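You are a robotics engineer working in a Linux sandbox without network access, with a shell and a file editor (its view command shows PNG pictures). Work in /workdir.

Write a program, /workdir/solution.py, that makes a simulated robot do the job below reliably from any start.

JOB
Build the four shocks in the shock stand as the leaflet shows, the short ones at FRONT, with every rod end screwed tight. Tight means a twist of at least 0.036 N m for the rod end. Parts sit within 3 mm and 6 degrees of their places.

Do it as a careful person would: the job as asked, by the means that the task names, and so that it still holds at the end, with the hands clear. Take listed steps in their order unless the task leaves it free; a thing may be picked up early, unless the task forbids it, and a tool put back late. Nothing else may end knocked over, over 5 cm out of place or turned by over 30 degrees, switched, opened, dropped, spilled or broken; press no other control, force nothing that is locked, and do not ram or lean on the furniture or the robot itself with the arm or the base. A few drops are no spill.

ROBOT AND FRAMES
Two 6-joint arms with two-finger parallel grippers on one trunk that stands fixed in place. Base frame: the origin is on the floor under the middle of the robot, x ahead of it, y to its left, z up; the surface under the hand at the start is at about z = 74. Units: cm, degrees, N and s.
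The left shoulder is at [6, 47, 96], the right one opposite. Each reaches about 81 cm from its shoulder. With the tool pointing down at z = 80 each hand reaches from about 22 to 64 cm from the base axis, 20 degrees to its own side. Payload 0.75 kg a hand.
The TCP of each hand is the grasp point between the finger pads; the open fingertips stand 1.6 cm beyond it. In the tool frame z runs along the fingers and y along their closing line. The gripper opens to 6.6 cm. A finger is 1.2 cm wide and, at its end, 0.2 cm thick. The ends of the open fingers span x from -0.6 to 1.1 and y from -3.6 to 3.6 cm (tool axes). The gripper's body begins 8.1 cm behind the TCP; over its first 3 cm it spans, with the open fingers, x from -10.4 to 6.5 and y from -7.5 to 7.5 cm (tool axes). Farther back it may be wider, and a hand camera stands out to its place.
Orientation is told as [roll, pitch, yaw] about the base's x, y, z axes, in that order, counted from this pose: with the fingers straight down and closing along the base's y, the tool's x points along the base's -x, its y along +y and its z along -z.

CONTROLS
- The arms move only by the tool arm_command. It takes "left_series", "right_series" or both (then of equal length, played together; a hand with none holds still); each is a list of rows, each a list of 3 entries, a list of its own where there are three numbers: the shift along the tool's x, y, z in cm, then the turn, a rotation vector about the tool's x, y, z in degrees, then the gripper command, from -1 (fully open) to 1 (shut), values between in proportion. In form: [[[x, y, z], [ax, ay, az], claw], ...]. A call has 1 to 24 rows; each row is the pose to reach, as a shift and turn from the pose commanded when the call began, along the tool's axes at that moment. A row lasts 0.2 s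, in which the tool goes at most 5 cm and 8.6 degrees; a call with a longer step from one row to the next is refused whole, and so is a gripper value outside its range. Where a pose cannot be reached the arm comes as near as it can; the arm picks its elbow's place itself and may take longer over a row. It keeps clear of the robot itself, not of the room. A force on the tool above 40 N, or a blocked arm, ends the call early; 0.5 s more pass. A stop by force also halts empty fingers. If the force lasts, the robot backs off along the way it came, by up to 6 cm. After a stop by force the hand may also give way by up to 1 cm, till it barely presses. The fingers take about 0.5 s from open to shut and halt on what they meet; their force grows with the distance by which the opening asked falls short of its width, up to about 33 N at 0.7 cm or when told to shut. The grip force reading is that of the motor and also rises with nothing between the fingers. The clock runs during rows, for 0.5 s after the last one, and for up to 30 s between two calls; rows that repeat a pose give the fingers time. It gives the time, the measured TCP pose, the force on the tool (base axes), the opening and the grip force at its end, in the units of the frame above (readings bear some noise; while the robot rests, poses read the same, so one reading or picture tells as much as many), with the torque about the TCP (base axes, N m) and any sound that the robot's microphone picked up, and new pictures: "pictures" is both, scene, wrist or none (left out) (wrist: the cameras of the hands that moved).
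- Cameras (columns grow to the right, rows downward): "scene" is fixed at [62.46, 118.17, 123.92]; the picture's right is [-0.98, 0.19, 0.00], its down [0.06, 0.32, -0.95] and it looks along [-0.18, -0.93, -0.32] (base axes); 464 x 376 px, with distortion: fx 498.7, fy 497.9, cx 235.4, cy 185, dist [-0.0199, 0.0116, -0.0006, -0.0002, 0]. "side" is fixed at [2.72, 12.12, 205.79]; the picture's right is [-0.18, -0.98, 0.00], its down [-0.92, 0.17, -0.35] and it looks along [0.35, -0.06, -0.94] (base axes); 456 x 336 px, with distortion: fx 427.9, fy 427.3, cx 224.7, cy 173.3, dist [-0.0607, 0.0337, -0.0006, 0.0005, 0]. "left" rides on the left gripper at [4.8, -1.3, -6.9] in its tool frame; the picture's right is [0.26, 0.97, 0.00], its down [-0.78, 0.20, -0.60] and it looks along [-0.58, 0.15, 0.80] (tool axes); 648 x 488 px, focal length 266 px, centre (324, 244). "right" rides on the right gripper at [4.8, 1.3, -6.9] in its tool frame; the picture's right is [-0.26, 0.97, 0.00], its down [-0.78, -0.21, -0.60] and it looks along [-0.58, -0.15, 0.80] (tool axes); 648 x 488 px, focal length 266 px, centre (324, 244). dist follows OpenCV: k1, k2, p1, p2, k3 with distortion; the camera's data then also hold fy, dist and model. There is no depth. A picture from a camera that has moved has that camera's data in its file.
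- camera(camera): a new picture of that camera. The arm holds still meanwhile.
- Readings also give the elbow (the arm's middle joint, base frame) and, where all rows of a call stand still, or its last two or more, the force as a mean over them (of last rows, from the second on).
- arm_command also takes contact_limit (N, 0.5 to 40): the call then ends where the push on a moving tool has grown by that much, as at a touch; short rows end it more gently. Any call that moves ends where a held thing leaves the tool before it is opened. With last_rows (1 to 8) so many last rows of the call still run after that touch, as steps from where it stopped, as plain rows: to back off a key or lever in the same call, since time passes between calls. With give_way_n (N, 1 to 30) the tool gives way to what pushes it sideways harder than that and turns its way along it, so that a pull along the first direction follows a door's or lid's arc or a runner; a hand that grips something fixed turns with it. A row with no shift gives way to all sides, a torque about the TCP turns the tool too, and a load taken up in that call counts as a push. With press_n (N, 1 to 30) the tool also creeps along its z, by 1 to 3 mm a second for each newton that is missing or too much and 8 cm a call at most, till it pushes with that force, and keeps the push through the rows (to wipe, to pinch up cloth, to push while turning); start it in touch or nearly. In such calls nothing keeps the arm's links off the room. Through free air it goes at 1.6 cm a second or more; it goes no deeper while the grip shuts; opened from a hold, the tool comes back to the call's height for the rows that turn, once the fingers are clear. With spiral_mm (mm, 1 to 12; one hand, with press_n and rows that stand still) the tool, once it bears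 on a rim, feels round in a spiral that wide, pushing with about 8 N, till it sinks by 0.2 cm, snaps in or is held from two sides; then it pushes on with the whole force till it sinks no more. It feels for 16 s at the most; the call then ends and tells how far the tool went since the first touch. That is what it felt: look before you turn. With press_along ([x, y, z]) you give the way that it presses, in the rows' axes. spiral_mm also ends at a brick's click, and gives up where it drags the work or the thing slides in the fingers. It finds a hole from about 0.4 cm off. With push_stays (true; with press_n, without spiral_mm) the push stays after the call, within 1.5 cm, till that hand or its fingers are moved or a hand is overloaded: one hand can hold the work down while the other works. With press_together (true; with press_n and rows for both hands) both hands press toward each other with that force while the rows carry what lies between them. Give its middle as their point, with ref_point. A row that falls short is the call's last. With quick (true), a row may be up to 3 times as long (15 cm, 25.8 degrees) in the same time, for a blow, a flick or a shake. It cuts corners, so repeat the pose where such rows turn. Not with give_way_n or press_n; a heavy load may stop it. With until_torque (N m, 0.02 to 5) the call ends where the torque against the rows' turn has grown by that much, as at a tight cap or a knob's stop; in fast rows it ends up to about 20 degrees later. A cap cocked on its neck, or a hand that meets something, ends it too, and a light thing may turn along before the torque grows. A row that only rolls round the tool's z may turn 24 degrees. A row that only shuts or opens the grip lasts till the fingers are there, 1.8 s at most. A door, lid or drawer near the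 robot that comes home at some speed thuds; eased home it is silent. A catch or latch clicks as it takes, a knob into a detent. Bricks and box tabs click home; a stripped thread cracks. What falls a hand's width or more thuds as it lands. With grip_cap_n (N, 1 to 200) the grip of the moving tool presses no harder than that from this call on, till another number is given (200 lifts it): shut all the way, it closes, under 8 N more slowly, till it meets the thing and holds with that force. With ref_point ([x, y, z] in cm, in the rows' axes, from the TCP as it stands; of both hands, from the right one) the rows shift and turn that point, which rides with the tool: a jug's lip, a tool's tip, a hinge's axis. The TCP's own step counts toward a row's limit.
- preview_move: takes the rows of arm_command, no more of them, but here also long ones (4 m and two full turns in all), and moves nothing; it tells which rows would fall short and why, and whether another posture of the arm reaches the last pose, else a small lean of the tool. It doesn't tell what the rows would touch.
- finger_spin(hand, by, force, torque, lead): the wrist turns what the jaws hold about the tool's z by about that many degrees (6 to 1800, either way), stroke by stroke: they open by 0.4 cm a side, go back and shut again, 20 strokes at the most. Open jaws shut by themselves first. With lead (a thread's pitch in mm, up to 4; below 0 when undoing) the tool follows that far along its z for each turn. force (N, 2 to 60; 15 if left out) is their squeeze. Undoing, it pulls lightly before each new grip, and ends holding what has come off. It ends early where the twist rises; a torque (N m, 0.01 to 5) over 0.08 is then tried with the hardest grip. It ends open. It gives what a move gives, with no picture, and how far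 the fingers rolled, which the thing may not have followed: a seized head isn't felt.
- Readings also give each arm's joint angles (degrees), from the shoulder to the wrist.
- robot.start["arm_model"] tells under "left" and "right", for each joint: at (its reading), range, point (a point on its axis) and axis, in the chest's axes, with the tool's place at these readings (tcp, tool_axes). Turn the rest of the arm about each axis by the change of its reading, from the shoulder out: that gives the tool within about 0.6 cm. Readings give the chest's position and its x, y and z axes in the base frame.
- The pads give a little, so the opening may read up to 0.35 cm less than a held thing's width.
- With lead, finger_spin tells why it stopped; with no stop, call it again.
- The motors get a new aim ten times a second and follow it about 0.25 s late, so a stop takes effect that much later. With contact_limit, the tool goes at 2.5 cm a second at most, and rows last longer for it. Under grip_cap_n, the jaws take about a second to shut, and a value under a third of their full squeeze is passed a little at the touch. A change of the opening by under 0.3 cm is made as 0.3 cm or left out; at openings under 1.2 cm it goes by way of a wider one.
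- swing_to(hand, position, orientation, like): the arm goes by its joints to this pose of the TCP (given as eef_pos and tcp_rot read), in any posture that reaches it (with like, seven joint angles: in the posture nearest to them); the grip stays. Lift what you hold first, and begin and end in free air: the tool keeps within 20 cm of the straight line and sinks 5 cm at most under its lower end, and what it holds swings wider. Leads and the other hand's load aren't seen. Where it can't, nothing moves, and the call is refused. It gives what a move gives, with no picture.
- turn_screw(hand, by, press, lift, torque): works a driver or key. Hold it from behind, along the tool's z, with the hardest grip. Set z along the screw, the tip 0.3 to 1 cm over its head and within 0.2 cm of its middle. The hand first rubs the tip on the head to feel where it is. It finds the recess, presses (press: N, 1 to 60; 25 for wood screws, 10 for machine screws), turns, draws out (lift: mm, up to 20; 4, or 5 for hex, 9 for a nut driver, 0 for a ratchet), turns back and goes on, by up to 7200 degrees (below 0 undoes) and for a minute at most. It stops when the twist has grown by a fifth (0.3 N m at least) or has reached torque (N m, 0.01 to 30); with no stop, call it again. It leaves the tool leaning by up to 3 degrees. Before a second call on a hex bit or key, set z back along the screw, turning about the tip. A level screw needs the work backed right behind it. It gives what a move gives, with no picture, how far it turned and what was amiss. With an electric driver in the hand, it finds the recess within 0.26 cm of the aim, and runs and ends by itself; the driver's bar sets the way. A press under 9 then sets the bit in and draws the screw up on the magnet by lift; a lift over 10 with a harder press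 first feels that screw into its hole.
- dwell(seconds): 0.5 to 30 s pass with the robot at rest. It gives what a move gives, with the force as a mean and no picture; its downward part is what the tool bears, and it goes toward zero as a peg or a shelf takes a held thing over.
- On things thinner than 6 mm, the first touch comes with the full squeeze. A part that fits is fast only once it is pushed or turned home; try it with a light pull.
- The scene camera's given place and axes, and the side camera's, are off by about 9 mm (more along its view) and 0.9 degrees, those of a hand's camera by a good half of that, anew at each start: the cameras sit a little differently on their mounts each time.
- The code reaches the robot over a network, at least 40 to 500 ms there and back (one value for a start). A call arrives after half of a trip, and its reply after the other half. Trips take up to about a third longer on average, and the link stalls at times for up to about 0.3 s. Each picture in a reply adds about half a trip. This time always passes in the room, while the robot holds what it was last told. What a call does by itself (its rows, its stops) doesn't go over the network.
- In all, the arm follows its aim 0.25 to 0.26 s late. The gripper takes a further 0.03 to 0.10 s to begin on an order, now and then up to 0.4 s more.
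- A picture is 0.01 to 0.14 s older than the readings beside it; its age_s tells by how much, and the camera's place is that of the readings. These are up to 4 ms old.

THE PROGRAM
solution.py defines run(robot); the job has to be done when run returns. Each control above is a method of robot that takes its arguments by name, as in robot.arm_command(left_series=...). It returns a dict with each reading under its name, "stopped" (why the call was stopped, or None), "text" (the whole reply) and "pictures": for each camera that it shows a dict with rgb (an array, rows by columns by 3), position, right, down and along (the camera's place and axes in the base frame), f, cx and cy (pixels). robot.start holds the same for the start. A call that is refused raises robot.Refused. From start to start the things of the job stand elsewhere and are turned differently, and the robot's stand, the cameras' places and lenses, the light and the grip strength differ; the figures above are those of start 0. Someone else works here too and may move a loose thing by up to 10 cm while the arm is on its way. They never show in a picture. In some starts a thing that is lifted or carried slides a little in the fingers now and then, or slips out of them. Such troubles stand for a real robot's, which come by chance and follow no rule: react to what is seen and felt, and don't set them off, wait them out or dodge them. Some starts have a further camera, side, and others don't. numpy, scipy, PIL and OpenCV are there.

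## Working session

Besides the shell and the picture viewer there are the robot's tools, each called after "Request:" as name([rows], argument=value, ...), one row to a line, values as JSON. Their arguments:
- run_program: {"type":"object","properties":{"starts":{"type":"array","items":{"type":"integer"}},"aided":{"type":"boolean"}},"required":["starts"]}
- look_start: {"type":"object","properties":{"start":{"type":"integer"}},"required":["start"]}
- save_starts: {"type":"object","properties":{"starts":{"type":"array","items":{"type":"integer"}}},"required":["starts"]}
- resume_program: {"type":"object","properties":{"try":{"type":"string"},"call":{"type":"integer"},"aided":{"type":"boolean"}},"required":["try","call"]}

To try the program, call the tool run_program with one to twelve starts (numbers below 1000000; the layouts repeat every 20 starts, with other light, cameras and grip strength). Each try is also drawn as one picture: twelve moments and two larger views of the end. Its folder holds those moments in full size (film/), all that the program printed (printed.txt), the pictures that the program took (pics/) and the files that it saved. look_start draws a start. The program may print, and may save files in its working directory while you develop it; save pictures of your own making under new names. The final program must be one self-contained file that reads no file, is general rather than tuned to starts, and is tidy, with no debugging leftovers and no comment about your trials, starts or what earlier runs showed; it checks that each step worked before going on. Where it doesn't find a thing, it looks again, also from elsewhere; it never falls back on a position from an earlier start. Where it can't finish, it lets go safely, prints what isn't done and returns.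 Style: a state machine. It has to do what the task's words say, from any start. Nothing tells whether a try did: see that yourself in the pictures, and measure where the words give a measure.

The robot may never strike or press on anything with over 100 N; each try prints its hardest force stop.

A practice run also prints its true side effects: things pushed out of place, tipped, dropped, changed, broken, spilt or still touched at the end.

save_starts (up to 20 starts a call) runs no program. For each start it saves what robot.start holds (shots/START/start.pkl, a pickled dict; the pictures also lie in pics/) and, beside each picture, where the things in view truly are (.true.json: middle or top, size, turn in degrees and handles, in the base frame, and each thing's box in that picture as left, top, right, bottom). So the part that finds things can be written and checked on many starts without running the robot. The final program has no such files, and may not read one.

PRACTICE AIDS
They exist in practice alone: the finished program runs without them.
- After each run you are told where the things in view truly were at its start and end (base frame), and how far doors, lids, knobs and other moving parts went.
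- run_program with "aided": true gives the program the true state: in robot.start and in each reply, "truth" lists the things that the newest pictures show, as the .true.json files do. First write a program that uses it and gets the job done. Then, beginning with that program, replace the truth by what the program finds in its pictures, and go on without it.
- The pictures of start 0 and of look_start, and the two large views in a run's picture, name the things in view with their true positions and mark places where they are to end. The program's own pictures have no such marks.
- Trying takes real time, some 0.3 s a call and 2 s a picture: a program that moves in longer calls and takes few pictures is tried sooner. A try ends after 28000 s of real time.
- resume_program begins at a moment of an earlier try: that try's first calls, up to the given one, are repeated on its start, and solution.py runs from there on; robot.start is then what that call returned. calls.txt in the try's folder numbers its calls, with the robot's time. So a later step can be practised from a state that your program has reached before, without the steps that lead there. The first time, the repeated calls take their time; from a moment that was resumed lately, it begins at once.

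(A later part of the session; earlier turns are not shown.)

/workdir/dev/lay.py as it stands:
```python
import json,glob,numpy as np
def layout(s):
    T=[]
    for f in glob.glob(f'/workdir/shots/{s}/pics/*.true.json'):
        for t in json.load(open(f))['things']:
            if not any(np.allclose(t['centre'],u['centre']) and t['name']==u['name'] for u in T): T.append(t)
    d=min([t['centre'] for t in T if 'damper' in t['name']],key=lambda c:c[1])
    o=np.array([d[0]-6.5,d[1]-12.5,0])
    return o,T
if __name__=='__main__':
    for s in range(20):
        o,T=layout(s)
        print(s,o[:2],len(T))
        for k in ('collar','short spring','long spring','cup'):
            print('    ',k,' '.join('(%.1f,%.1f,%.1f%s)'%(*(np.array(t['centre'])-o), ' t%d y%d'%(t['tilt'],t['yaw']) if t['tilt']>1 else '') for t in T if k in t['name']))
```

```bash
cd /workdir && cat src/40_parts.py
```

```text
# ---------------------------------------------------------------------------------------------------------------------
# The parts, and their poses from their outlines in pictures
# ---------------------------------------------------------------------------------------------------------------------

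# How much a colour looks like each paint; it drops by more than 1 from a part to what lies behind it.
PAINTS = {
    "red": lambda r, g, b: np.clip(np.minimum(r - g, r - 2 * g + b), 0, 70) / 14,
    "blue": lambda r, g, b: np.minimum(b - 1.15 * np.maximum(r, g), 60) / 12,
    "yellow": lambda r, g, b: np.minimum(g - 1.25 * b, 70) / 11,
    "white": lambda r, g, b: (b - 1.5 * np.clip(r - b - 10, 0, 50)) / 16,
    "black": lambda r, g, b: -np.minimum(np.maximum(np.maximum(r, g), b), 130) / 14,
}
# A patch of paint rises by so much over its surroundings within so many pixels, or it reaches a sure level.
PATCHES = {"red": (2.0, 81, 9.0), "blue": (1.8, 9, 1.5), "yellow": (1.8, 9, 4.0), "white": (3.0, 81, 99.0),
           "black": (4.0, 81, -3.0)}
# How far a pose may be off in x, y, z and in its turn about them.
RESTING = np.array([0.5, 0.5, 0.005, 0.1, 0.1, 20.0])
LEANING = np.array([0.3, 0.3, 0.2, 8.0, 8.0, 20.0])
FALLEN = np.array([0.7, 0.7, 0.04, 3.0, 3.0, 20.0])
IN_HOLE = np.array([0.1, 0.1, 0.02, 2.0, 2.0, 0.1])
ON_SEAT = np.array([0.1, 0.1, 0.3, 1.5, 1.5, 5.0])
IN_HAND = np.array([0.3, 0.2, 0.3, 1.0, 3.0, 1.0])


def eye(z, radius, thickness):
    """A ring eye that stands in a part's xz plane."""
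    return lathe([(-thickness / 2, radius), (thickness / 2, radius)])[:, [0, 2, 1]] + [0, 0, z]


class Kind:
    """A part's shape about its z axis, from its foot up, as convex pieces with their paints."""

    def __init__(self, name, paint, pieces, bulk, pitch=0.0):
        self.name, self.paint, self.pieces, self.bulk, self.pitch = name, paint, pieces, bulk, pitch
        self.points = lathe([(z, radius) for low, high, radius in bulk for z in (low, high)], 12)
        self.height = self.points[:, 2].max()
        self.middle = UP * self.height / 2
        self.solids = Solids([prism(*section) for section in bulk])
        self.radius = max(radius for _, _, radius in bulk)


def damper(name, paint, shoulder, tip):
    return Kind(name, paint, [(eye(0.63, 0.58, 0.6), "black"), (lathe([(1.3, 1.19), (2.3, 1.19)]), paint),
                              (lathe([(2.3, 0.98), (shoulder - 0.55, 0.98), (shoulder, 0.6)]), paint),
                              (lathe([(shoulder, 0.19), (tip, 0.19)], 12), None)],
                [(0, 1.3, 0.65), (1.3, 2.3, 1.19), (2.3, shoulder, 0.98), (shoulder, tip, 0.2)])


def spring(name, paint, length):
    return Kind(name, paint, [(lathe([(0, 1.28), (length, 1.28)]), paint)], [(0, length, 1.28)], pitch=0.85)


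SHORT_DAMPER, LONG_DAMPER = damper("short damper", None, 6.65, 10.35), damper("long damper", "yellow", 7.8, 11.9)
COLLAR = Kind("collar", "red", [(lathe([(0, 1.45), (0.8, 1.45)]), "red")], [(0, 0.8, 1.45)])
SHORT_SPRING, LONG_SPRING = spring("short spring", "blue", 6.0), spring("long spring", "yellow", 7.6)
CUP = Kind("cup", "white", [(lathe([(0, 1.0), (0.4, 1.35), (0.9, 1.35)]), "white")], [(0, 0.4, 1.0), (0.4, 0.9, 1.35)])
HELD_CUP = Kind("held cup", None, [(lathe([(0, 1.0), (0.38, 1.0)], 36), None),
                                   (lathe([(0.38, 1.37), (0.83, 1.37), (0.9, 1.3)], 36), None)], CUP.bulk)
ROD_END = Kind("rod end", "black", [(lathe([(0, 0.55), (1.0, 0.55)]), "black"), (eye(2.0, 0.6, 0.62), "black"),
                                    (box((-0.35, -0.31, 1.0), (0.35, 0.31, 2.0)), "black")], [(0, 2.6, 0.6)])
DAMPERS, SPRINGS = (SHORT_DAMPER, LONG_DAMPER), (SHORT_SPRING, LONG_SPRING)
KINDS = DAMPERS + (COLLAR,) + SPRINGS + (CUP, ROD_END)


class Part:
    """A part of some kind at a pose in the bench frame."""

    def __init__(self, kind, pose, spread=RESTING):
        self.kind, self.pose, self.spread = kind, pose, spread
        self.support, self.failures = 0.0, 0

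    def doubt(self):
        """A cost of choosing this part next."""
        return 25.0 * max(0.0, 1.0 - self.support) + 3.0 * self.failures

    def middle(self):
        return self.pose.out_of(self.kind.middle)

    def tilt(self):
        return between(self.pose.R[:, 2], UP)

    def frames(self):
        """The poses that it may be said to have: either end of a lying spring or collar can become its top."""
        if self.kind in SPRINGS + (COLLAR,) and self.tilt() > 60:
            return [self.pose, self.pose @ Pose(2 * self.kind.middle, rot_y(180))]
        return [self.pose]

    def solids(self):
        return self.kind.solids.placed(self.pose)

    def silhouette(self, view):
        return cv2.convexHull(view.project(self.pose.out_of(self.kind.points)).astype(np.float32))

    def outline(self, view):
        """Points of the part on its outline in a picture, with their outward normals there and their piece."""
        found, hulls = [], []
        for n, (points, _) in enumerate(self.kind.pieces):
            if self.kind is CUP and self.tilt() < 15:
                # Of a level cup only the bright face has a sharp outline.
                points = points[points[:, 2] > 0.8]
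            uv = view.project(self.pose.out_of(points))
            order = cv2.convexHull(uv.astype(np.float32), returnPoints=False)[:, 0]
            order = np.r_[order, order[0]]
            sides = np.diff(uv[order], axis=0)
            length = norm(sides, axis=1) + 1e-9
            normals = sides[:, ::-1] * [1, -1] / length[:, None]
            hulls.append((normals, (normals * uv[order[1:]]).sum(1)))
            run = np.r_[0, length.cumsum()]
            at = np.arange(0, run[-1], max(1.5, run[-1] / 70))
            k = np.searchsorted(run, at, "right") - 1
            t = ((at - run[k]) / length[k])[:, None]
            found.append(np.c_[points[order[k]] * (1 - t) + points[order[k + 1]] * t, normals[k], np.full(len(k), n)])
        e = np.vstack(found)
        uv = view.project(self.pose.out_of(e[:, :3]))
        outer = np.all([((uv @ N.T - d).max(1) > 1.0) | (e[:, 5] == n) for n, (N, d) in enumerate(hulls)], 0)
        return e[outer, :3], e[outer, 3:5], e[outer, 5].astype(int)

    def _grain(self, view):
        """By how many pixels the outline may differ from the true one."""
        return max(1.0, (0.11 if self.kind.pitch else 0.06) * view.f / max(view.depth(self.middle()), 5.0))

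    def _match(self, view, cover, reach):
        """Outline points with the edges found for them, how many were sought, and the share of the outline in view."""
        local, normal, piece = self.outline(view)
        reach = np.ceil(reach * self._grain(view))
        P = self.pose.out_of(local)
        seen = view.shows(P) & ~cover.hide(P, view.camera.p, 0.05).any(0)
        local, normal, piece, uv = local[seen], normal[seen], piece[seen], view.project(P[seen])
        found = np.zeros(len(uv), bool)
        for n in np.unique(piece):
            k, paint = piece == n, PAINTS.get(self.kind.pieces[n][1])
            if self.kind.pitch:
                half = np.ceil(0.55 * self.kind.pitch * view.f / view.depth(self.middle()))
                colours = view.profiles(uv[k], normal[k], reach, np.arange(-half, half + 1))
                profile = np.take_along_axis(colours, paint(*colours.T).T.argmax(0)[None, ..., None], 0)[0]
            else:
                profile = view.profiles(uv[k], normal[k], reach, (-1, 0, 1)).mean(0)
            level = paint(*profile.T).T if paint else None
            strength = level[:, :-4] - level[:, 4:] if paint else norm(profile[:, :-4] - profile[:, 4:], axis=2) / 12
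            offset, found[k] = strongest_edges(profile, strength, reach)
            uv[k] += offset[:, None] * normal[k]
        return local[found], uv[found], normal[found], len(found), seen.mean()

    def in_picture(self, view):
        middle = self.middle()
        return view.depth(middle) > 3 and (np.abs(view.project(middle) - view.centre) < view.centre + 40).all()

    def agreement(self, view, cover):
        """The share of the outline that is in view, and the share of that on which the picture has its edge."""
        if not self.in_picture(view):
            return 0.0, 0.0
        local, uv, normal, sought, seen = self._match(view, cover, 2)
        r = ((view.project(self.pose.out_of(local)) - uv) * normal).sum(1)
        return seen * min(1.0, sought / 15), float((1 / (1 + (r / 1.15 / self._grain(view)) ** 4)).sum() / max(sought, 1))

    def borne_out(self, views, cover):
        """The share of its outline in some pictures on which they have an edge."""
        seen, share = np.array([self.agreement(view, cover) for view in views]).T
        return seen @ share / (seen.sum() + 0.1)

    def fit(self, views, cover, heading=0.0, reaches=(6, 3, 2)):
        """Move the pose to where the outline lies on the pictures' edges. The spread counts from the heading."""
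        frame = np.kron(np.eye(2), rot_z(heading))
        expected, stiffness = self.pose, frame * self.spread ** -2.0 @ frame.T
        for reach in reaches:
            matches = [(view, *self._match(view, cover, reach)) for view in views if self.in_picture(view)]
            matches = [m[:4] for m in matches if len(m[1]) > max(4, 0.35 * m[4])]
            for width in reach / np.array([1.5, 2.0, 2.5]):
                H, g = stiffness.copy(), stiffness @ self.pose.minus(expected)
                for view, local, uv, normal in matches:
                    P = self.pose.out_of(local)
                    r = ((view.project(P) - uv) * normal).sum(1) / self._grain(view)
                    pull = view.pull(P, normal, view.camera) / self._grain(view)
                    J = np.c_[pull, np.radians(np.cross(P - self.pose.p, pull))]
                    w = 1 / (1 + (r / width) ** 2) ** 2 / max(width, 1.0) ** 2
                    H += (J.T * w) @ J
                    g += (J.T * w) @ r
                self.pose = self.pose.nudged(-np.linalg.solve(H, g))


def centred_on_bore(cup, view):
    """A cup's pose, shifted at its height to where a picture has the dark bore in its face, if it has."""
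    middle = cup.out_of(CUP.height * UP)
    centre = view.project(middle)
    spokes = view.project(cup.out_of(lathe([(CUP.height, 0.235)], 12))) - centre
    lengths = norm(spokes, axis=1, keepdims=True)
    steps = np.linspace(-0.5, 0.5, 61) * view.f / view.depth(middle)
    shifts = np.stack(np.meshgrid(steps, steps), -1).reshape(-1, 2)
    inner, outer = (np.log(view.sample(centre + shifts[:, None] + spokes * scale).sum(2) + 10)
                    for scale in (0.6, 1.2 + 1.5 / lengths))
    rise = np.minimum(outer - inner, 0.25)
    contrast = rise.mean(1) + rise.min(1)
    top = (contrast > contrast.max() - 0.03) & (norm(shifts - shifts[contrast.argmax()], axis=1) < lengths.max())
    shift = view.at_height(centre + shifts[top].mean(0), middle[2]) - middle
    return cup.shifted(shift) if contrast.max() > 0.15 and norm(shift) < 0.7 else cup


def seen_in_hand(kind, tool, held, views, cover):
    """A held part as the pictures have it, or None. It may have slid in the fingers or swung about their closing line."""
    expected, heading = tool @ held, heading_of(tool)
    if kind is CUP:
        part = Part(HELD_CUP, centred_on_bore(expected, views[0]), IN_HAND * [1, 1, 0.4, 1, 1, 1])
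        part.fit(views, cover, heading)
        return part if part.agreement(views[0], cover)[1] > 0.6 and part.tilt() < 7 else None
    trials = []
    for swing, sink in ((0, 0), (0, 0.8), (-12, 0), (12, 0), (0, 1.6), (-28, 0), (28, 0)):
        part = Part(kind, expected.turned_about(tool.out_of(UP), turn(swing * tool.R[:, 1])).shifted(-sink * UP), IN_HAND)
        part.fit(views, cover, heading)
        part.support = part.borne_out(views, cover) - 0.1 * bool(trials)
        trials.append(part)
        if part.support > 0.6:
            break
    best = max(trials, key=lambda trial: trial.support)
    return best if best.support > 0.35 else None


def eye_misfits(part, view, spins):
    """For each spin of a damper about its axis, how little a picture looks like its black eye with the bright bush."""
    half = int(view.f / view.depth(part.pose.p)) + 2
    corner = np.rint(view.project(part.pose.out_of(0.63 * UP))).astype(int) - half
    level = view.sample(corner + np.stack(np.meshgrid(*[np.arange(2 * half)] * 2), -1)).max(2)

    def drawn(spin, *shapes):
        canvas, pose = np.full((8 * half, 8 * half), 255, np.uint8), part.pose @ Pose(0 * UP, rot_z(spin))
        for points, shade in shapes:
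            pixels = (view.project(pose.out_of(points)) - corner + 0.375) * 32
            cv2.fillConvexPoly(canvas, cv2.convexHull(pixels.astype(np.int32)), shade, shift=3)
        return cv2.GaussianBlur(cv2.resize(canvas, level.shape, interpolation=cv2.INTER_AREA) / 255, (0, 0), 0.6)

    near = drawn(0, (lathe([(-0.1, 0.6), (0.2, 0.8), (1.3, 0.8)]), 0)) < 0.5
    near &= drawn(0, (lathe([(1.25, 1.25), (2.3, 1.25)]), 0)) > 0.95
    if near.sum() < 20:
        return np.zeros(len(spins))
    bright, misfits = np.clip((level - np.percentile(level[near], 12)) / 45, 0, 1), []
    for spin in spins:
        face = [0, 0.3 * np.sign((part.pose.into(view.camera.p) @ rot_z(spin))[1]), 0]
        model = drawn(spin, (eye(0.63, 0.52, 0.57), 0), (eye(0.63, 0.33, 0.04) + face, 255), (eye(0.63, 0.2, 0.04) + face, 100))
        misfits.append(((np.minimum(1.5 * model, 1) - bright)[near] ** 2).mean())
    return np.array(misfits) / (min(misfits) + 0.05)


def attitudes(kind):
    """The ways in which a part may rest, each with its spread."""
    if kind in (COLLAR, CUP):
        return [(np.eye(3), RESTING)] + [(rot_z(yaw) @ rot_y(tilt), LEANING) for yaw in range(0, 360, 45) for tilt in (28, 55)]
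    standing = range(0, 180, 30) if kind is ROD_END else [0] if kind in SPRINGS else []
    lying = range(0, 180 if kind in SPRINGS else 360, 12)
    return [(rot_z(yaw), RESTING) for yaw in standing] + [(rot_z(yaw) @ rot_y(90) @ rot_z(90), RESTING) for yaw in lying]


def overlap(a, b):
    """The share of two convex outlines' joint area that they have in common."""
    shared = cv2.intersectConvexConvex(a, b)[0]
    return shared / (cv2.contourArea(a) + cv2.contourArea(b) - shared + 1e-6)


def blobs(view, paint, known):
    """Convex outlines of the patches of a paint that the mask of known things does not account for."""
    colours = cv2.GaussianBlur(view.rgb * view.gain, (0, 0), 0.7)
    level, (least, width, sure) = PAINTS[paint](*cv2.split(colours)), PATCHES[paint]
    rise = cv2.morphologyEx(level, cv2.MORPH_TOPHAT, np.ones((width, width), np.uint8))
    mask = (((rise > least) | (level > sure)) & ~known).astype(np.uint8)
    if width < 20:
        mask = cv2.morphologyEx(mask, cv2.MORPH_CLOSE, np.ones((width, width)))
    outlines = cv2.findContours(mask, cv2.RETR_EXTERNAL, cv2.CHAIN_APPROX_SIMPLE)[0]
    hulls = [cv2.convexHull(outline).astype(np.float32) for outline in outlines]
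    return sorted((hull for hull in hulls if 40 < cv2.contourArea(hull) < 30000), key=cv2.contourArea)[-25:]


def guesses(kind, view, hull):
    """The few resting poses, upright and other, in which a part would cover about the same patch of the picture."""
    moments, upright, other = cv2.moments(hull), [], []
    centre = np.array([moments["m10"], moments["m01"]]) / moments["m00"]
    ground = view.at_height(centre, BOARD[1, 2] + kind.radius)
    size = kind.radius * (kind.height + kind.radius) * 2 * (view.f / view.depth(ground)) ** 2
    if view.depth(ground) > 45 or np.abs(ground[:2]).max() > 60 or not 0.2 < moments["m00"] / size < 5:
        return []
    for R, spread in attitudes(kind):
        drop = ((kind.middle - kind.points) @ R[2]).max()
        for level in (TABLE_Z, BOARD[1, 2]):
            middle = view.at_height(centre, level + drop)
            inside = np.minimum(middle - BOARD[0], BOARD[1] - middle)[:2].min()
            if (level == TABLE_Z and abs(inside) < 2.5) if spread is LEANING else (inside < 0.3) == (level == TABLE_Z) or abs(inside) < 0.6:
                part = Part(kind, Pose(middle - R @ kind.middle, R), spread)
                (upright if R[2, 2] > 0.99 else other).append((overlap(part.silhouette(view), hull), part))
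    return [part for group in (upright, other) for share, part in sorted(group, key=lambda g: -g[0])[:2] if share > 0.45]


def bars(view, known):
    """Where the picture, laid flat, has two long edges a damper's width apart: the best few places, with their yaw."""
    steps, free, peaks = np.arange(-22, 22, 0.2), np.where(known, 0, 1).astype(np.float32), []
    grid = np.stack(np.meshgrid(steps, steps, [0]), -1)[:, :, 0]
    for yaw in range(0, 180, 6):
        P = view.at_height(view.centre * [1, 0.6], BOARD[1, 2] + 1) + grid @ rot_z(-yaw)
        pixels = view.project(P).astype(np.float32)
        colours = view.sample(pixels)
        seen = cv2.remap(free, pixels[..., 0], pixels[..., 1], cv2.INTER_NEAREST) * (P[..., 0] > BOARD[0, 0] - 6)
        change = np.clip(colours[2:] - colours[:-2], -25, 25) * (seen[2:] * seen[:-2])[..., None]
        edge = cv2.dilate(norm(cv2.blur(change, (22, 1)), axis=2), np.ones((2, 1)))
        bar = np.minimum(edge[:-11], edge[11:])
        i, j = np.unravel_index(bar.argmax(), bar.shape)
        peaks.append((bar[i, j], yaw, pixels[i + 6, j]))
    return [(pixel, yaw) for _, yaw, pixel in sorted(peaks, key=lambda peak: -peak[0])[:6]]


def fallen_guesses(view, pixel, yaw):
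    """The poses in which a damper of a bar's colour, gold or silver, may lie there."""
    spot = view.at_height(pixel, BOARD[1, 2] + 1.0)
    body = spot + np.array(list(product(np.arange(-1.5, 1.6, 0.5), (-0.6, -0.3, 0, 0.3, 0.6), [0]))) @ rot_z(-yaw)
    red, _, blue = view.sample(view.project(body)[None])[0].T
    blueness = np.median(blue / (red + 1))
    kind = LONG_DAMPER if blueness < 0.45 else SHORT_DAMPER if blueness > 0.78 else None
    for way, behind in product((0, 180), (3.3, 4.2, 5.1)) if kind else ():
        R = rot_z(yaw + way) @ rot_y(91)
        ground = BOARD[1, 2] if over_board(spot - 1.5 * R[:, 2]) else TABLE_Z
        yield Part(kind, Pose(view.at_height(pixel, ground + 1.15) - behind * R[:, 2], R), FALLEN)
```

```bash
cd /workdir && cat src/60_plan.py
```

```text
# ---------------------------------------------------------------------------------------------------------------------
# Planning: grips, ways to a seat, paths, and where the other hand watches from
# ---------------------------------------------------------------------------------------------------------------------

DAMPER_FOOT, COLLAR_FOOT, SPRING_FOOT = 76.0, 78.3, 79.1
LEAST_ROOM = 0.3
SWING_OPENING = 2.2
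ANY_SPIN = range(0, 360, 15)
RELAY_COST, NO_WAY = 2.0, 100.0


class Seat:
    """Where a part is to stand, or to lie. The heights are those of its foot: seated, the lowest and highest at which
    it may be let go, where the fit begins to guide it, and clear of everything. Yaws, if given, are the only ones."""

    def __init__(self, kind, xy, seated, lowest, highest, entry, clear, yaws=None, name=None, lying=False):
        self.kind, self.xy, self.yaws, self.name, self.lying = kind, np.array(xy), yaws, name, lying
        self.attitude = Pose([-kind.height / 2 * lying, 0, 0], rot_y(90 * lying))
        self.seated, self.entry, self.clear = seated, entry, clear
        close_fit = not lying and (kind in DAMPERS or name is not None and kind in (CUP, ROD_END))
        self.play, self.push = 0.06 if close_fit else 0.15, 0.5 if close_fit and kind is not CUP else 0.05
        self.leeway = 1.0 if not (name or close_fit) else 0.4 if kind is ROD_END else 0.2
        self.levels = np.linspace(lowest, highest, int((highest - lowest) / 0.6) + 2 + (name is None)) if highest > lowest else [lowest]

    def at(self, z, yaw=0.0):
        return Pose(np.r_[self.xy, z], rot_z(yaw)) @ self.attitude

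    def tool(self, held):
        """The tool's pose in the frame of the part that it holds; a lying part has the fingers come from above."""
        return Pose(held.p, held.R @ rot_z(bearing(held.R[2]) * self.lying)).inverse()

    def is_under(self, part):
        return norm(part.pose.p[:2] - self.xy) < 1.0


def leaflet_steps():
    """The seats of the stand, step by step: dampers, collars, springs, cups, rod ends."""
    columns = []
    for n, y in enumerate(SOCKET_Y):
        damper, spring = (SHORT_DAMPER, SHORT_SPRING) if y > 0 else (LONG_DAMPER, LONG_SPRING)
        shoulder, tip = DAMPER_FOOT + damper.bulk[2][1], DAMPER_FOOT + damper.height
        cup = SPRING_FOOT + spring.height - CUP.bulk[0][1]
        heights = ((damper, DAMPER_FOOT, DAMPER_FOOT, DAMPER_FOOT, BLOCK[1, 2], RING_Z + 1.3, (-90, 90)),
                   (COLLAR, COLLAR_FOOT, COLLAR_FOOT + 0.3, shoulder - 1.1, shoulder, tip + 1.2, None),
                   (spring, SPRING_FOOT, SPRING_FOOT + 0.3, shoulder - 1.1, shoulder, tip + 1.2, None),
                   (CUP, cup, cup + 0.5, cup + 0.5, tip, tip + 1.2, None),
                   (ROD_END, tip - 0.5, tip - 0.1, tip - 0.1, tip, tip + 1.2, None))
        columns.append([Seat(kind, (0.0, y), *rest, "the %s of shock %d" % (kind.name, n + 1)) for kind, *rest in heights])
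    return [list(step) for step in zip(*columns)]


class Grip:
    """The tool's pose in a part's frame. The pads' lowest corner is at the height tip, and the part's axis passes
    through the middle of as much of the pads as lies within rise above that, but at most past behind their ends."""

    def __init__(self, lean, tip, rise, width, spins=ANY_SPIN, cost=0.0, past=1.1):
        R, way = tool_axes(0, lean), -1 if lean < 0 else 1
        pad = PAD[PAD[:, 2] > -1.0] @ R.T
        section = way * pad[pad[:, 2] <= pad[:, 2].min() + rise, 0]
        middle = way * max((section.min() + section.max()) / 2, section.max() - past)
        self.tool = Pose([-middle, 0, tip - pad[:, 2].min()], R)
        self.tip, self.width, self.spins = tip, width, spins
        self.cost = cost + abs(lean - 10) / 30 + 0.5 * (lean < 0) + max(0.0, abs(lean) - 60) / 5


@lru_cache(None)
def grips(kind):
    if kind in DAMPERS:
        holds = [(kind.height - 2.0, 1.1, 0.38), (kind.height - 1.3, 0.8, 0.38, ANY_SPIN, 1.5, 0.9),
                 (kind.bulk[2][1] - 3.0, 1.2, 1.96, ANY_SPIN, 4.0, 0.75), (kind.bulk[2][1] + 0.4, 1.1, 0.38, ANY_SPIN, 5.0, 0.55)]
    elif kind in SPRINGS:
        holds = [(kind.height - 2.5, 1.2, 2.56), (kind.height - 1.8, 0.9, 2.56, ANY_SPIN, 0.8),
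                 (kind.height - 4.0, 1.2, 2.56, ANY_SPIN, 1.5)]
    elif kind is ROD_END:
        holds = [(1.25, 0.75, 0.62, (0, 180)), (0.45, 0.55, 1.1, ANY_SPIN, 3.0, 0.4)]
    else:
        holds = [(0.15, 0.35, 2.9) if kind is COLLAR else (0.2, 0.45, 2.7)]
    return sorted((Grip(lean, *hold) for hold in holds for lean in range(-85, 86, 5)), key=lambda grip: grip.cost)


def backed_off(pose):
    """From here a hand sees what it is about to take, or has just let go."""
    return pose.shifted(4.0 * UP - 3.5 * pose.R[:, 2])


class Route:
    """One part's way to a seat: the hand, its grip, and its pose and opening for taking the part."""

    def __init__(self, part, seat, cost=NO_WAY, hand=None, grip=None, pose=None, opening=None):
        self.cost, self.hand, self.part, self.seat = cost, hand, part, seat
        self.grip, self.pose, self.opening = grip, pose, opening
        self.misfits, self.stops = 0.0, 0


class Strokes:
    """How a hand swings about the axis of a rod end, from the first heading to the last, in steps of some degrees."""

    def __init__(self, hand, seat, lean):
        self.hand, self.seat, self.grip = hand, seat, Grip(lean, 0.3, 0.55, 1.0)
        self.point = self.grip.tool.into(UP * self.grip.tip)
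        self.step = np.clip(6 / np.sin(np.radians(lean + 1)), 8, 23)
        self.first = self.last = self.eye = None

    def at(self, heading, rise=0.0):
        return self.seat.at(self.seat.seated + rise, heading) @ self.grip.tool

    def swing(self, start, end, step, rise=0.0):
        return [self.at(heading, rise) for heading in np.linspace(start, end, int(abs(end - start) / step) + 2)[1:]]


class Planner:
    """Plans for the world as it is when the planner is made."""

    def __init__(self, world, hands):
        self.world, self.hands = world, hands
        self.obstacles, self.pick = lru_cache(None)(self.obstacles), lru_cache(None)(self.pick)

    def obstacles(self, *but):
        return self.world.cover(*but) + self.world.leaflet + TRUNK.placed(self.hands[0].calibration.base())

    @staticmethod
    def room(hand, pose, opening, obstacles, floor=0.25, loaded=False):
        """How near a gripper comes to the obstacles; it may come nearer to the floor by the given amount."""
        points = hand.gripper.points(opening)
        if loaded and hand.load:
            points = np.vstack([points, hand.held.out_of(hand.load.kind.solids.points)])
        points = pose.out_of(points)
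        return min(obstacles.gap(points), hand.gripper.solids(opening).gap(pose.into(obstacles.points)),
                   FLOOR.gap(points) + floor)

    @staticmethod
    def strain(hand, *poses):
        """A cost of reaching the poses; it is higher where something has gone wrong before."""
        slack = 8.0
        for pose in poses:
            slack = min(slack, hand.slack(pose))
            if slack < 0:
                return NO_WAY
        mishaps = sum(norm(d[:3]) < 9 and norm(d[3:]) < 20 for d in (poses[0].minus(pose) for pose in hand.mishaps))
        return (8 - slack) / 4 + abs(wrap(heading_of(poses[0]) - hand.azimuth(poses[0].p))) / 60 + 2 * mishaps ** 2

    def pick(self, hand, part, grip, heading=None):
        """The best pose and opening for a grip on a part, with their cost. A heading, if given, is preferred."""
        options = []
        for frame, spin in product(part.frames(), grip.spins):
            if grip.spins is ANY_SPIN:
                spin += bearing(frame.R[2]) if part.tilt() > 5 else -bearing(frame.R[:, 0])
            pose = Pose(frame.p, frame.R @ rot_z(spin)) @ grip.tool
            if abs(pose.R[2, 1]) < (0.72 if part.tilt() > 60 else 0.17) and pose.R[2, 2] < -0.45:
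                off = 0.0 if heading is None else abs(wrap(heading_of(pose) - heading)) / 15
                slant = 3 * abs(pose.R[2, 1]) + 3 * (abs(pose.R[2, 1]) > 0.17)
                options.append((self.strain(hand, pose, backed_off(pose)) + off + slant, pose))
        best = NO_WAY, None, None
        for cost, pose in sorted(options, key=lambda option: option[0]):
            for extra, spare in ((0.0, 1.6), (1.0, 1.0)):
                if cost + extra >= best[0]:
                    break
                opening, obstacles = round(grip.width + spare, 1), self.obstacles(part)
                room = self.room(hand, pose, opening, obstacles, floor=0.25)
                if room > LEAST_ROOM and self.room(hand, backed_off(pose), opening, obstacles) > 2 * LEAST_ROOM \
                        and hand.gripper.body.gap(pose.into(part.solids().points)) > 2 * LEAST_ROOM:
                    tight = max(0.0, 1.0 - self.room(hand, pose, opening, obstacles, floor=1.0))
                    best = min(best, (cost + extra + 3 * tight, pose, opening), key=lambda option: option[0])
        return best

    def place(self, hand, part, held, width, seat, yaws=None):
        """The best yaw and level at which to let a held part go, with their cost."""
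        tool, opening, obstacles = seat.tool(held), round(width + 1.0, 1), self.obstacles(part)
        ahead = hand.azimuth(np.r_[seat.xy, 0]) - heading_of(seat.attitude @ tool)
        options = [(self.strain(hand, seat.at(seat.clear, yaw) @ tool, seat.at(seat.levels[0], yaw) @ tool), yaw)
                   for yaw in yaws or ahead + np.array(ANY_SPIN)]
        best = NO_WAY, None, None
        for cost, yaw in sorted(options):
            for level in seat.levels:
                fall = cost + 0.4 * (level - seat.levels[0])
                if fall >= best[0]:
                    break
                pose = seat.at(level, yaw) @ tool
                if self.room(hand, pose, opening, obstacles) > LEAST_ROOM:
                    tight = max(0.0, 0.9 - self.room(hand, pose, opening, obstacles, floor=1.0))
                    best = min(best, (fall + 3 * tight, yaw, level), key=lambda option: option[0])
        return best

    def _place_cost(self, hand, part, grip, seat):
        held = grip.tool.inverse()
        if not seat.yaws:
            return self.place(hand, part, held, grip.width, seat)[0]
        # How a damper's eye is turned shows only after it is lifted, so the hand needs leeway to turn it.
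        ahead = hand.azimuth(np.r_[seat.xy, 0])
        costs = [self.place(hand, part, held, grip.width, seat, [ahead + off])[0] for off in (0, -25, 25)]
        return costs[0] + min(4.0, max(costs) - costs[0])

    def route(self, part, seat):
        """The cheapest way to take a part and put it on a seat with one grip."""
        best = Route(part, seat)
        for grip, hand in product(grips(part.kind), self.hands):
            if grip.cost >= best.cost:
                break
            twist = wrap(bearing(part.pose.R[:, 0]) - 90, 180)
            heading = round(hand.azimuth(np.r_[seat.xy, 0]) + twist, -1) if seat.yaws and part.tilt() < 15 else None
            cost, pose, opening = self.pick(hand, part, grip, heading)
            if grip.cost + cost < best.cost:
                cost += grip.cost + self._place_cost(hand, part, grip, seat)
                best = Route(part, seat, cost, hand, grip, pose, opening) if cost < best.cost else best
        return best

    def rests(self, part):
        """Free places where a part can be left for a while. On the board it rests as it did, standing or lying."""
        kind, others, top = part.kind, self.world.cover(part), RACK[1, 2]
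        lying = part.tilt() > 60 and kind.height > 2 * kind.radius
        rests = [Seat(kind, hole[:2], hole[2], hole[2], hole[2], top, top + 1.5) for hole in RACK_HOLES
                 if kind in DAMPERS and others.gap((hole + 4 * UP)[None]) > 0.5]
        if lying or kind not in DAMPERS:
            z, free = BOARD[1, 2] + kind.radius * lying, 3.2 + kind.height / 3 * lying
            rests += [Seat(kind, (x, y), z, z + 0.05, z + 0.5, z + 0.6, z + 2.5, lying=lying)
                      for x in (-8.2, -12.0, 7.0, 0.0) for y in np.arange(-28.0, 29.0, 4.0)
                      if others.gap(np.array([[x, y, BOARD[1, 2] + 0.5]])) > free and (x < 7 or not lying)]
        return rests

    def supposing(self, route):
        """A planner for when a route has been gone, and the part as it is then."""
        part, seat, world = route.part, route.seat, copy(self.world)
        yaw = self.place(route.hand, part, route.grip.tool.inverse(), route.grip.width, seat)[1]
        moved = Part(part.kind, seat.at(seat.seated, yaw or 0.0))
        world.loose, world.mounted = [other for other in world.loose if other is not part], world.mounted + [moved]
        return Planner(world, self.hands), moved

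    def relay(self, part, seat):
        """The first leg of the cheapest way to a seat by way of a rest, with the cost of the whole way."""
        ways = [Route(part, seat)]
        for rest in sorted(self.rests(part), key=lambda rest: norm(rest.xy - seat.xy) + norm(rest.xy - part.pose.p[:2])):
            first = self.route(part, rest)
            if first.hand:
                planner, moved = self.supposing(first)
                first.cost += planner.route(moved, seat).cost + RELAY_COST
                ways += [first] * int(first.cost < NO_WAY)
            if len(ways) > 4:
                break
        return min(ways, key=lambda way: way.cost)

    def _pairs(self, seats):
        """The routes that together fill the seats best, the easiest first. Some may lack a hand."""
        parts = [part for part in self.world.loose if part.kind in [seat.kind for seat in seats]]
        routes = {(part, seat): self.route(part, seat) for part in parts for seat in seats if part.kind is seat.kind}
        costs = np.array([[min(routes[part, seat].cost, 20 + norm(part.pose.p[:2] - seat.xy) / 10) + part.doubt()
                           if (part, seat) in routes else NO_WAY for seat in seats] for part in parts])
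        pairs = sorted(zip(*linear_sum_assignment(costs.reshape(-1, len(seats)))), key=lambda pair: costs[pair])
        return [routes[parts[i], seats[j]] for i, j in pairs if costs[i, j] < NO_WAY]

    def _in_good_order(self, seats):
        """A standing damper may bar the way to the next socket. Returns how few seats need stay empty, and the first
        route toward that."""
        best = len(seats), None
        for route in self._pairs(seats) if seats else []:
            if route.hand and best[0]:
                rest = [seat for seat in seats if seat is not route.seat]
                empty = self.supposing(route)[0]._in_good_order(rest)[0]
                best = (empty, route) if empty < best[0] else best
        return best

    def next_route(self, seats):
        """What to do next toward filling the seats, or None."""
        first = self._in_good_order(seats)[1] if seats[0].kind in DAMPERS else None
        for route in [first] if first else self._pairs(seats):
            if not route.hand or route.cost > 7.0 and not route.part.failures:
                route = min(route, self.relay(route.part, route.seat), key=lambda way: way.cost)
            if route.hand:
                return route
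        return None

    def path(self, hand, goal, other, opening=0.0):
        """Joint angles that take a hand to a pose over all that stands in the way, or None."""
        start, obstacles = hand.pose(), self.obstacles(hand.load) + other
        opening = round(max(opening, hand.opening, (1 - hand.claw) * FULL_OPENING / 2), 1)
        ends = [(end, self.room(hand, end, opening, obstacles, 0.0, True)) for end in (start, goal)]

        def surplus(q):
            pose = hand.calibration.tool(q)
            need = min([2.0] + [room - 0.15 + 0.3 * norm(pose.minus(end) * [1, 1, 0, 0.15, 0.15, 0.15]) for end, room in ends])
            return self.room(hand, pose, opening, obstacles, 0.0, True) - need

        best, most = None, -0.8
        for back, height in product((0, 6), (0, 83, 86, 89, 92, 95, 99, 104, 110)):
            if 0 < height < min(start.p[2], goal.p[2]):
                continue
            rise, fall = (self._way_up(hand, end, back * (not hand.load), height) for end in (start, goal))
            if any(q is None for q in rise + fall):
                continue
            path = rise[1:] + rise[1:][-1:] + hand.joint_path(rise[-1], fall[-1]) + (fall[::-1] if len(fall) > 1 else [])
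            least = min(surplus(q) for a, b in zip([hand.q] + path, path) for q in ((a + b) / 2, b))
            if least >= 0:
                return path
            if least > most:
                best, most = path, least
        return best

    def _way_up(self, hand, pose, back, height):
        """Joint angles from a pose back along the fingers, then up to a height."""
        poses = [pose]
        if back and pose.p[2] < 95:
            poses += pose.line_to(pose.shifted(-back * pose.R[:, 2]), 2.2)
        if poses[-1].p[2] < height - 0.5:
            poses += poses[-1].line_to(self.raised(hand, poses[-1], height), 2.2)
        return [hand.calibration.joints(pose) for pose in poses]

    @staticmethod
    def raised(hand, pose, height):
        """The pose lifted to a height, and drawn in toward the shoulder as far as reach demands."""
        inward = -rot_z(hand.azimuth(pose.p))[:, 0]
        lifted = [pose.shifted((height - pose.p[2]) * UP + k * inward) for k in range(12)]
        return next((up for up in lifted if hand.slack(up) > -3), pose)

    def watch(self, hand, worker, low, seat):
        """A hand's path to where it sees the foot of the worker's load from the side, and stays clear of the worker
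        down to the pose low. The path is empty if the present pose is nearly as good, and None if there is none.
        With a rod end the spring under it has to show as well."""
        pose, part = worker.pose(), worker.load
        points = (pose @ worker.held).out_of(part.kind.points[part.kind.points[:, 2] < 1.4])
        target, body = points.mean(0), worker.gripper.solids(round(worker.opening + 1.0, 1))
        busy, obstacles = body.placed(pose) + body.placed(low), self.obstacles(part)
        screens = body.placed(pose) + self.world.cover_of(seat) + self.world.leaflet
        if part.kind is ROD_END and seat.name:
            points = np.vstack([points, seat.at(0.0).out_of(lathe([(seat.seated - 2.5, 1.0), (seat.seated - 4.5, 1.0)], 6))])
        own_ray, wanted = target - worker.calibration.camera(worker.q).p, 18 if part.kind in DAMPERS else 33
        options = [(-0.8, hand.pose())]
        for distance, off, rise in product((16, 19, 22, 26, 31, 36), (0, -15, 15, -30, 30, -50, 50), (-8, 0, 12)):
            R = tool_axes(hand.azimuth(target) + off, 75 - wanted - rise)
            options.append((abs(off) / 60, hand.looking(target, R, distance, 135)))
        ranked = []
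        for cost, option in options:
            camera = option @ hand.calibration.lens()
            ray, (x, y, z) = target - camera.p, camera.into(target)
            if z > 10 and abs(x / z) < 0.6 and -0.7 < y / z < -0.25 and hand.slack(option) > -1:
                hidden = screens.hide(points, camera.p, 0.1).any(0).mean()
                ranked.append((cost + norm(ray) / 6 + abs(between(ray, -UP) - 90 + wanted) / 10 + 4 * hidden
                               + max(0.0, abs(between(ray, own_ray) - 90) - 25) / 8, option))
        for _, option in sorted(ranked, key=lambda option: option[0]):
            if self.room(hand, option, FULL_OPENING, obstacles, 0.0) > 1.5 \
                    and self.room(hand, option, FULL_OPENING, busy, 50.0) > 3.0:
                path = [] if option is options[0][1] else self.path(hand, option, worker.solids(), FULL_OPENING)
                if path is not None:
                    return path
        return None

    def strokes(self, part, seat):
        """The quickest strokes with which to screw a rod end down."""
        options, obstacles = [], self.obstacles(part)
        for hand, lean in product(self.hands, range(0, 56, 5)):
            strokes, ahead = Strokes(hand, seat, lean), hand.azimuth(part.pose.p)

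            def free(off):
                pose = strokes.at(ahead + off)
                return hand.slack(pose.shifted(2 * UP)) > 0 and self.room(hand, pose, SWING_OPENING, obstacles) > 0.35

            ends = [next((off for off in range(0, way * 130, way * 5) if not free(off)), way * 130) for way in (1, -1)]
            strokes.first, strokes.last = ahead + ends[0] - 10, ahead + ends[1] + 10
            if strokes.first - strokes.last > 25:
                options.append((1 / strokes.step + 3 / (strokes.first - strokes.last) + lean / 5000, strokes))
        if not options:
            raise Trouble("no hand can turn " + seat.name)
        return min(options, key=lambda option: option[0])[1]
```

```bash
cd /workdir && cat dev/job.py dev/drop.py dev/off.py build.py; ls runs/019_start64 runs/019_start64/ck | head -40
```

```text
# ---- dev wrappers for the job ----
STOP_AFTER = globals().get('STOP_AFTER', 99); RESUME = globals().get('RESUME')
MOST_SETBACKS = globals().get('SETBACKS', 6)
def print(*a, **k):
    import builtins
    builtins.print(*a, **k) if k or not str(a[0]).startswith('Not done') else builtins.print(str(a[0])[:90])
def _wrap(cls, name, after):
    f = getattr(cls, name)
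    def g(self, *a, **k):
        r = f(self, *a, **k); after(self, r, *a, **k); return r
    g.__name__ = name; setattr(cls, name, g)
def _fj(h, r, path, **k):
    t = h.calibration.tool(path[-1]); rp = h.reply
    say('   move', h.side[0], len(path), 'to', t.p, 'miss', h.pose().minus(t)[:3], 'dq', h.q - path[-1], 'F', rp[h.side + '_contact_force'], 'T', rp[h.side + '_torque'], 'op', h.opening, rp[h.side + '_finger_force'], rp.get('sound') or '')
    pickle.dump((BOT.n, h.side, path, h.q), open('moves.pkl', 'ab'))
_wrap(Hand, 'follow_joints', _fj)
_wrap(Hand, 'set_opening', lambda h, r, o: say('   opening', h.side[0], o, '->', h.opening, h.reply[h.side + '_finger_force'], h.reply.get('sound') or ''))
_wrap(Hand, 'settle', lambda h, r, goal, point, **k: say('   settled', h.side[0], h.pose().out_of(point) - goal.out_of(point), h.pose().minus(goal)[3:]))
def _truth(job, near, r=3.5):
    T = BOT.truth or []; o = ORIGIN
    if o is None: return ''
    return ['%s %s y%s t%s' % (t['name'], np.array(t['centre']) - o, t.get('yaw'), t.get('tilt')) for t in T if norm((np.array(t['centre']) - o - near)[:2]) < r]
ORIGIN = None
VIEWS = []
def _look(job, v, hand):
    VIEWS.append(v); say('   look', hand.side[0], v.located, v.quality[0], '%.2f' % v.quality[1], v.camera.minus(hand.calibration.camera(v.q)))
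_wrap(Job, 'look', _look)
def _ml(job, r, hand, views):
    p = Part(HELD_CUP if hand.load.kind is CUP else hand.load.kind, hand.pose() @ hand.held); nominal = job.route.grip.tool.inverse(); c = job.world.cover()
    say('   load', bool(r), 'mid', p.middle(), 'yaw %.0f tilt %.1f' % (bearing(p.pose.R[:, 0]), p.tilt()), 'slid', hand.held.p - nominal.p, 'agree', np.array([p.agreement(v, c) for v in views]).ravel(), _truth(job, p.middle(), 1.5))
    checkpoint((p, views, c), 'load')
_wrap(Job, '_measure_load', _ml)
def _ex(w, r, part, view):
    say('   examine', r, part.kind.name, part.middle(), 'yaw %.0f tilt %.1f' % (bearing(part.pose.R[:, 0]), part.tilt()), np.array(part.agreement(view, w.cover(part))), _truth(None, part.middle(), 1.5))
    checkpoint((part, [view], w.cover(part)), 'examine')
_wrap(World, 'examine', _ex)
_wrap(Job, '_has_caught', lambda j, r, hand, seat, z: say('   CAUGHT', r, '%.2f' % (z - j.level), _truth(j, np.r_[seat.xy, 0], 1.5)))
_wrap(World, 'rise_on', lambda w, r, *a: say('   rise', r))
def _seen(w, r, seat, yaws, views):
    globals()['SEEN'] = r
    if yaws is EYE_YAWS: say('   eye %.1f sup %.2f' % (wrap(bearing(r.pose.R[:, 0]), 180), r.support), r.pose.p - seat.at(seat.seated).p, 'hd %.1f' % heading_of(views[-1].hand.pose()), [t for t in _truth(None, r.middle(), 1.5) if 'damper' in t or 'rod' in t]); checkpoint((r, views, w.cover_of(seat)), 'eye')
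_wrap(World, 'seen_on', _seen)
_wrap(Job, 'setback', lambda j, r, reason: say('SETBACK', reason))
def _state(name):
    f = getattr(Job, name)
    def g(job):
        global ORIGIN
        say('==', name); t0 = time.process_time(); r0 = time.time()
        if name in ('choose', 'run_down', 'tighten', 'insert', 'carry', 'pick', 'recover'): checkpoint((job, ORIGIN), name + '_')
        if name == 'choose' and (len(job.filled) >= STOP_AFTER) and not job.slack_rod_ends(): return job.finish
        r = f(job)
        if name == 'survey':
            for p in job.world.loose: say('   ', p.kind.name, p.middle(), 'tilt %.0f sup %.1f' % (p.tilt(), p.support))
            say('   leaflet', job.world.leaflet.corners[0][:2, :2].ravel())
        if name == 'choose' and r == job.approach:
            x = job.route; say('ROUTE', x.hand.side, x.part.kind.name, x.part.middle(), '->', x.seat.xy, x.seat.name, 'cost %.1f lean %.0f' % (x.cost, np.degrees(np.arctan2(-x.grip.tool.R[2, 0], -x.grip.tool.R[2, 2]))), 'cpu %.1f' % (time.process_time() - t0))
        if name == 'check':
            b = SEEN; say('CHECK', b.kind.name, b.pose.p - job.route.seat.at(job.route.seat.seated).p, 'tilt %.1f sup %.2f' % (b.tilt(), b.support), 'tries', job.tries, _truth(job, b.middle(), 1.5))
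            checkpoint((b, VIEWS[-2:], job.world.cover(job.route.part)), 'check')
        if name == 'run_down': x = job.strokes; say('STROKES', x.hand.side, 'span %.0f step %.0f' % (x.first - x.last, x.step), 'real %.0f' % (time.time() - r0))
        if name == 'centre':
            say('TIGHT', len(job.tight), SEEN.pose.p - job.strokes.seat.at(job.strokes.seat.seated).p, 'sup %.2f' % SEEN.support)
            if BOT.truth:
                BOT.camera(camera='scene'); say('   TRUE', ['%s y%s t%s' % (np.array(t['centre']) - ORIGIN, t['yaw'], t['tilt']) for t in BOT.truth if 'damper' in t['name']])
        return r
    g.__name__ = name; setattr(Job, name, g)
for _n in 'find_stand survey choose search approach pick carry insert release check put_aside lose run_down tighten centre recover finish'.split(): _state(_n)
def experiment(robot):
    global ORIGIN
    if RESUME:
        job, ORIGIN = restore(RESUME)
        for h in job.hands: h.__dict__.setdefault('mishaps', [])
        job.__dict__.setdefault('turns', dict.fromkeys(job.steps[-1], 0.0)); job.__dict__.setdefault('tighten_tries', dict.fromkeys(job.steps[-1], 0))
        job.setbacks = 0; new = leaflet_steps()
        for a, b in zip(sum(job.steps, []), sum(new, [])): a.__dict__.update(b.__dict__)
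        exec(globals().get('PATCH', ''))
        job.run(getattr(job, os.path.basename(RESUME)[5:-5]))
        return
    d = [t['centre'] for t in BOT.truth or [] if 'damper' in t['name']]
    if len(d) == 4: d = min(d, key=lambda c: c[1]); ORIGIN = np.array([d[0] - 6.5, d[1] - 12.5, 0])
    job = Job(robot); job.run(job.find_stand)

# injected drops: DROPS = list of (kind name part, fraction of the way), used one after the other
DROPS = list(globals().get('DROPS', []))
_fj0 = Hand.follow_joints
def _fjd(h, path, **k):
    if h.load and DROPS and DROPS[0][0] in h.load.kind.name and len(path) > 10 and not getattr(h.load, 'tested', 0):
        f = DROPS.pop(0)[1]
        _fj0(h, path[:max(1, int(f * len(path)))], **k)
        say('DROP', h.load.kind.name, 'at', (h.pose() @ h.held).p)
        h.set_opening(h.opening + 1.5); h.set_opening(0.0); raise Trouble('injected drop')
    return _fj0(h, path, **k)
Hand.follow_joints = _fjd
def _after_search(job, r):
    say('   loose', ['%s %s t%.0f y%.0f s%.1f' % (p.kind.name, p.middle(), p.tilt(), bearing(p.pose.R[:, 2]), p.support) for p in job.world.loose if p.tilt() > 5], 'TRUE', ['%s %s y%s t%s' % (t['name'], np.array(t['centre']) - ORIGIN, t['yaw'], t['tilt']) for t in BOT.truth or [] if t.get('tilt', 0) > 5])
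    checkpoint((job, ORIGIN), 'searched')
_wrap(Job, 'search', _after_search)
import sys,glob,pickle,time,os; sys.path.insert(0,'/workdir/dev')
from rd import readlog
exec(''.join(open(f).read() for f in sorted(glob.glob('/workdir/src/[0-9]*.py'))))
np.set_printoptions(precision=2,suppress=True,linewidth=200)
class Rb: pass
def start_of(s):
    rb=Rb(); rb.start=pickle.load(open(f'/workdir/shots/{s%20}/start.pkl','rb')); return rb
def loadviews(d):
    out=[]; f=open(d+'/views.pkl','rb')
    while True:
        try: out.append(pickle.load(f))
        except EOFError: return out
def img(d,n,side): return cv2.imread('%s/p/%04d_%s.png'%(d,n,side))[:,:,::-1].copy()
def proj(cam,P):
    X=cam.into(P); return X[...,:2]/np.maximum(X[...,2:],.3)*265.9+[323.5,243.5]
class Zoom:
    def __init__(s,im,box,k,gamma=.6):
        s.b,s.k=np.array(box),k
        z=cv2.resize(im[box[1]:box[3],box[0]:box[2]].astype(np.uint8),None,fx=k,fy=k,interpolation=cv2.INTER_CUBIC); s.im=np.ascontiguousarray((255*(z/255.)**gamma).astype(np.uint8))
    def xy(s,uv): return np.rint(np.clip(((np.asarray(uv)+.5-s.b[:2])*s.k-.5)*8,-1e6,1e6)).astype(np.int32)
    def dots(s,uv,c=(0,255,0),r=1):
        for p in s.xy(uv).reshape(-1,2): cv2.circle(s.im,tuple(map(int,p)),int(r*8),c,-1,cv2.LINE_AA,3)
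    def hull(s,uv,c=(0,255,0)): cv2.polylines(s.im,[cv2.convexHull(s.xy(uv))],True,c,1,cv2.LINE_AA,3)
    def line(s,uv,c=(0,255,0),closed=False): cv2.polylines(s.im,[s.xy(uv)],closed,c,1,cv2.LINE_AA,3)
    def text(s,t): cv2.putText(s.im,t,(3,12),0,.42,(255,255,0),1,cv2.LINE_AA)
def sheet(ims,cols,out='/workdir/v/m.png'):
    ims=[getattr(i,'im',i) for i in ims]; h=max(i.shape[0] for i in ims); w=max(i.shape[1] for i in ims)
    W=np.zeros((h*((len(ims)+cols-1)//cols),w*cols,3),np.uint8)
    for k,i in enumerate(ims): W[k//cols*h:k//cols*h+i.shape[0],k%cols*w:k%cols*w+i.shape[1]]=i
    cv2.imwrite(out,W[:,:,::-1])
exec(open('/workdir/dev/log.py').read())
from lay import layout
def ck(d,name=''):
    return restore(sorted(glob.glob(f'/workdir/runs/{d}/ck/*{name}*'))[-1])
def draw(view,part,cover,half=45,k=3,reach=2):
    c=view.project(part.middle()); c=np.clip(np.rint(c).astype(int),half,view.size-half)
    z=Zoom(np.clip(view.rgb*view.gain,0,255),(c[0]-half,c[1]-half,c[0]+half,c[1]+half),k,.8)
    local,n,pc=part.outline(view); z.dots(view.project(part.pose.out_of(local)),(255,0,255),.7)
    local,uv,n,sought,seen=part._match(view,cover,reach)
    if len(uv): z.dots(uv,(0,255,0),.9)
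    z.text('%.2f %.2f'%part.agreement(view,cover)); return z
def truth_part(s,name,i):
    o,T=layout(s%20); t=[t for t in T if name in t['name']][i]; kind=[k for k in KINDS if k.name in t['name']][0]
    R=rot_z(t['yaw']+(90 if t['tilt']>80 else 0))@rot_y(t['tilt']); return Part(kind,Pose(np.array(t['centre'])-o-R@kind.middle,R))
#!/usr/bin/env python3
"""build.py            -> final solution.py (src only)
   build.py dev/x.py.. -> src + dev/log.py + the given files"""
import sys, glob
files = sorted(glob.glob('/workdir/src/[0-9]*.py'))
extra = [a for a in sys.argv[1:] if a.endswith('.py')]
sets = [a for a in sys.argv[1:] if '=' in a]
text = ''.join(open(f).read() for f in files)
if len(sys.argv) > 1:
    text += '\n\n' + open('/workdir/dev/log.py').read() + '\n' + '\n'.join(sets) + '\n' + ''.join('\n' + open(f).read() for f in extra)
compile(text, 'solution.py', 'exec')
open('/workdir/solution.py', 'w').write(text)
print(len(text.splitlines()), 'lines')
runs/019_start64:
calls.txt
ck
film
film.png
log.pkl
log.txt
moves.pkl
p
pics
printed.txt
solution.py

runs/019_start64/ck:
0047_choose_.pkl
0049_examine.pkl
0049_pick_.pkl
0055_carry_.pkl
0060_load.pkl
0063_insert_.pkl
0063_load.pkl
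0073_check.pkl
0073_choose_.pkl
0075_examine.pkl
0075_pick_.pkl
0081_carry_.pkl
0087_load.pkl
0090_insert_.pkl
0090_load.pkl
0101_check.pkl
0101_choose_.pkl
0103_examine.pkl
0103_pick_.pkl
0107_carry_.pkl
0112_load.pkl
0115_insert_.pkl
0115_load.pkl
0122_check.pkl
0122_choose_.pkl
0124_examine.pkl
```

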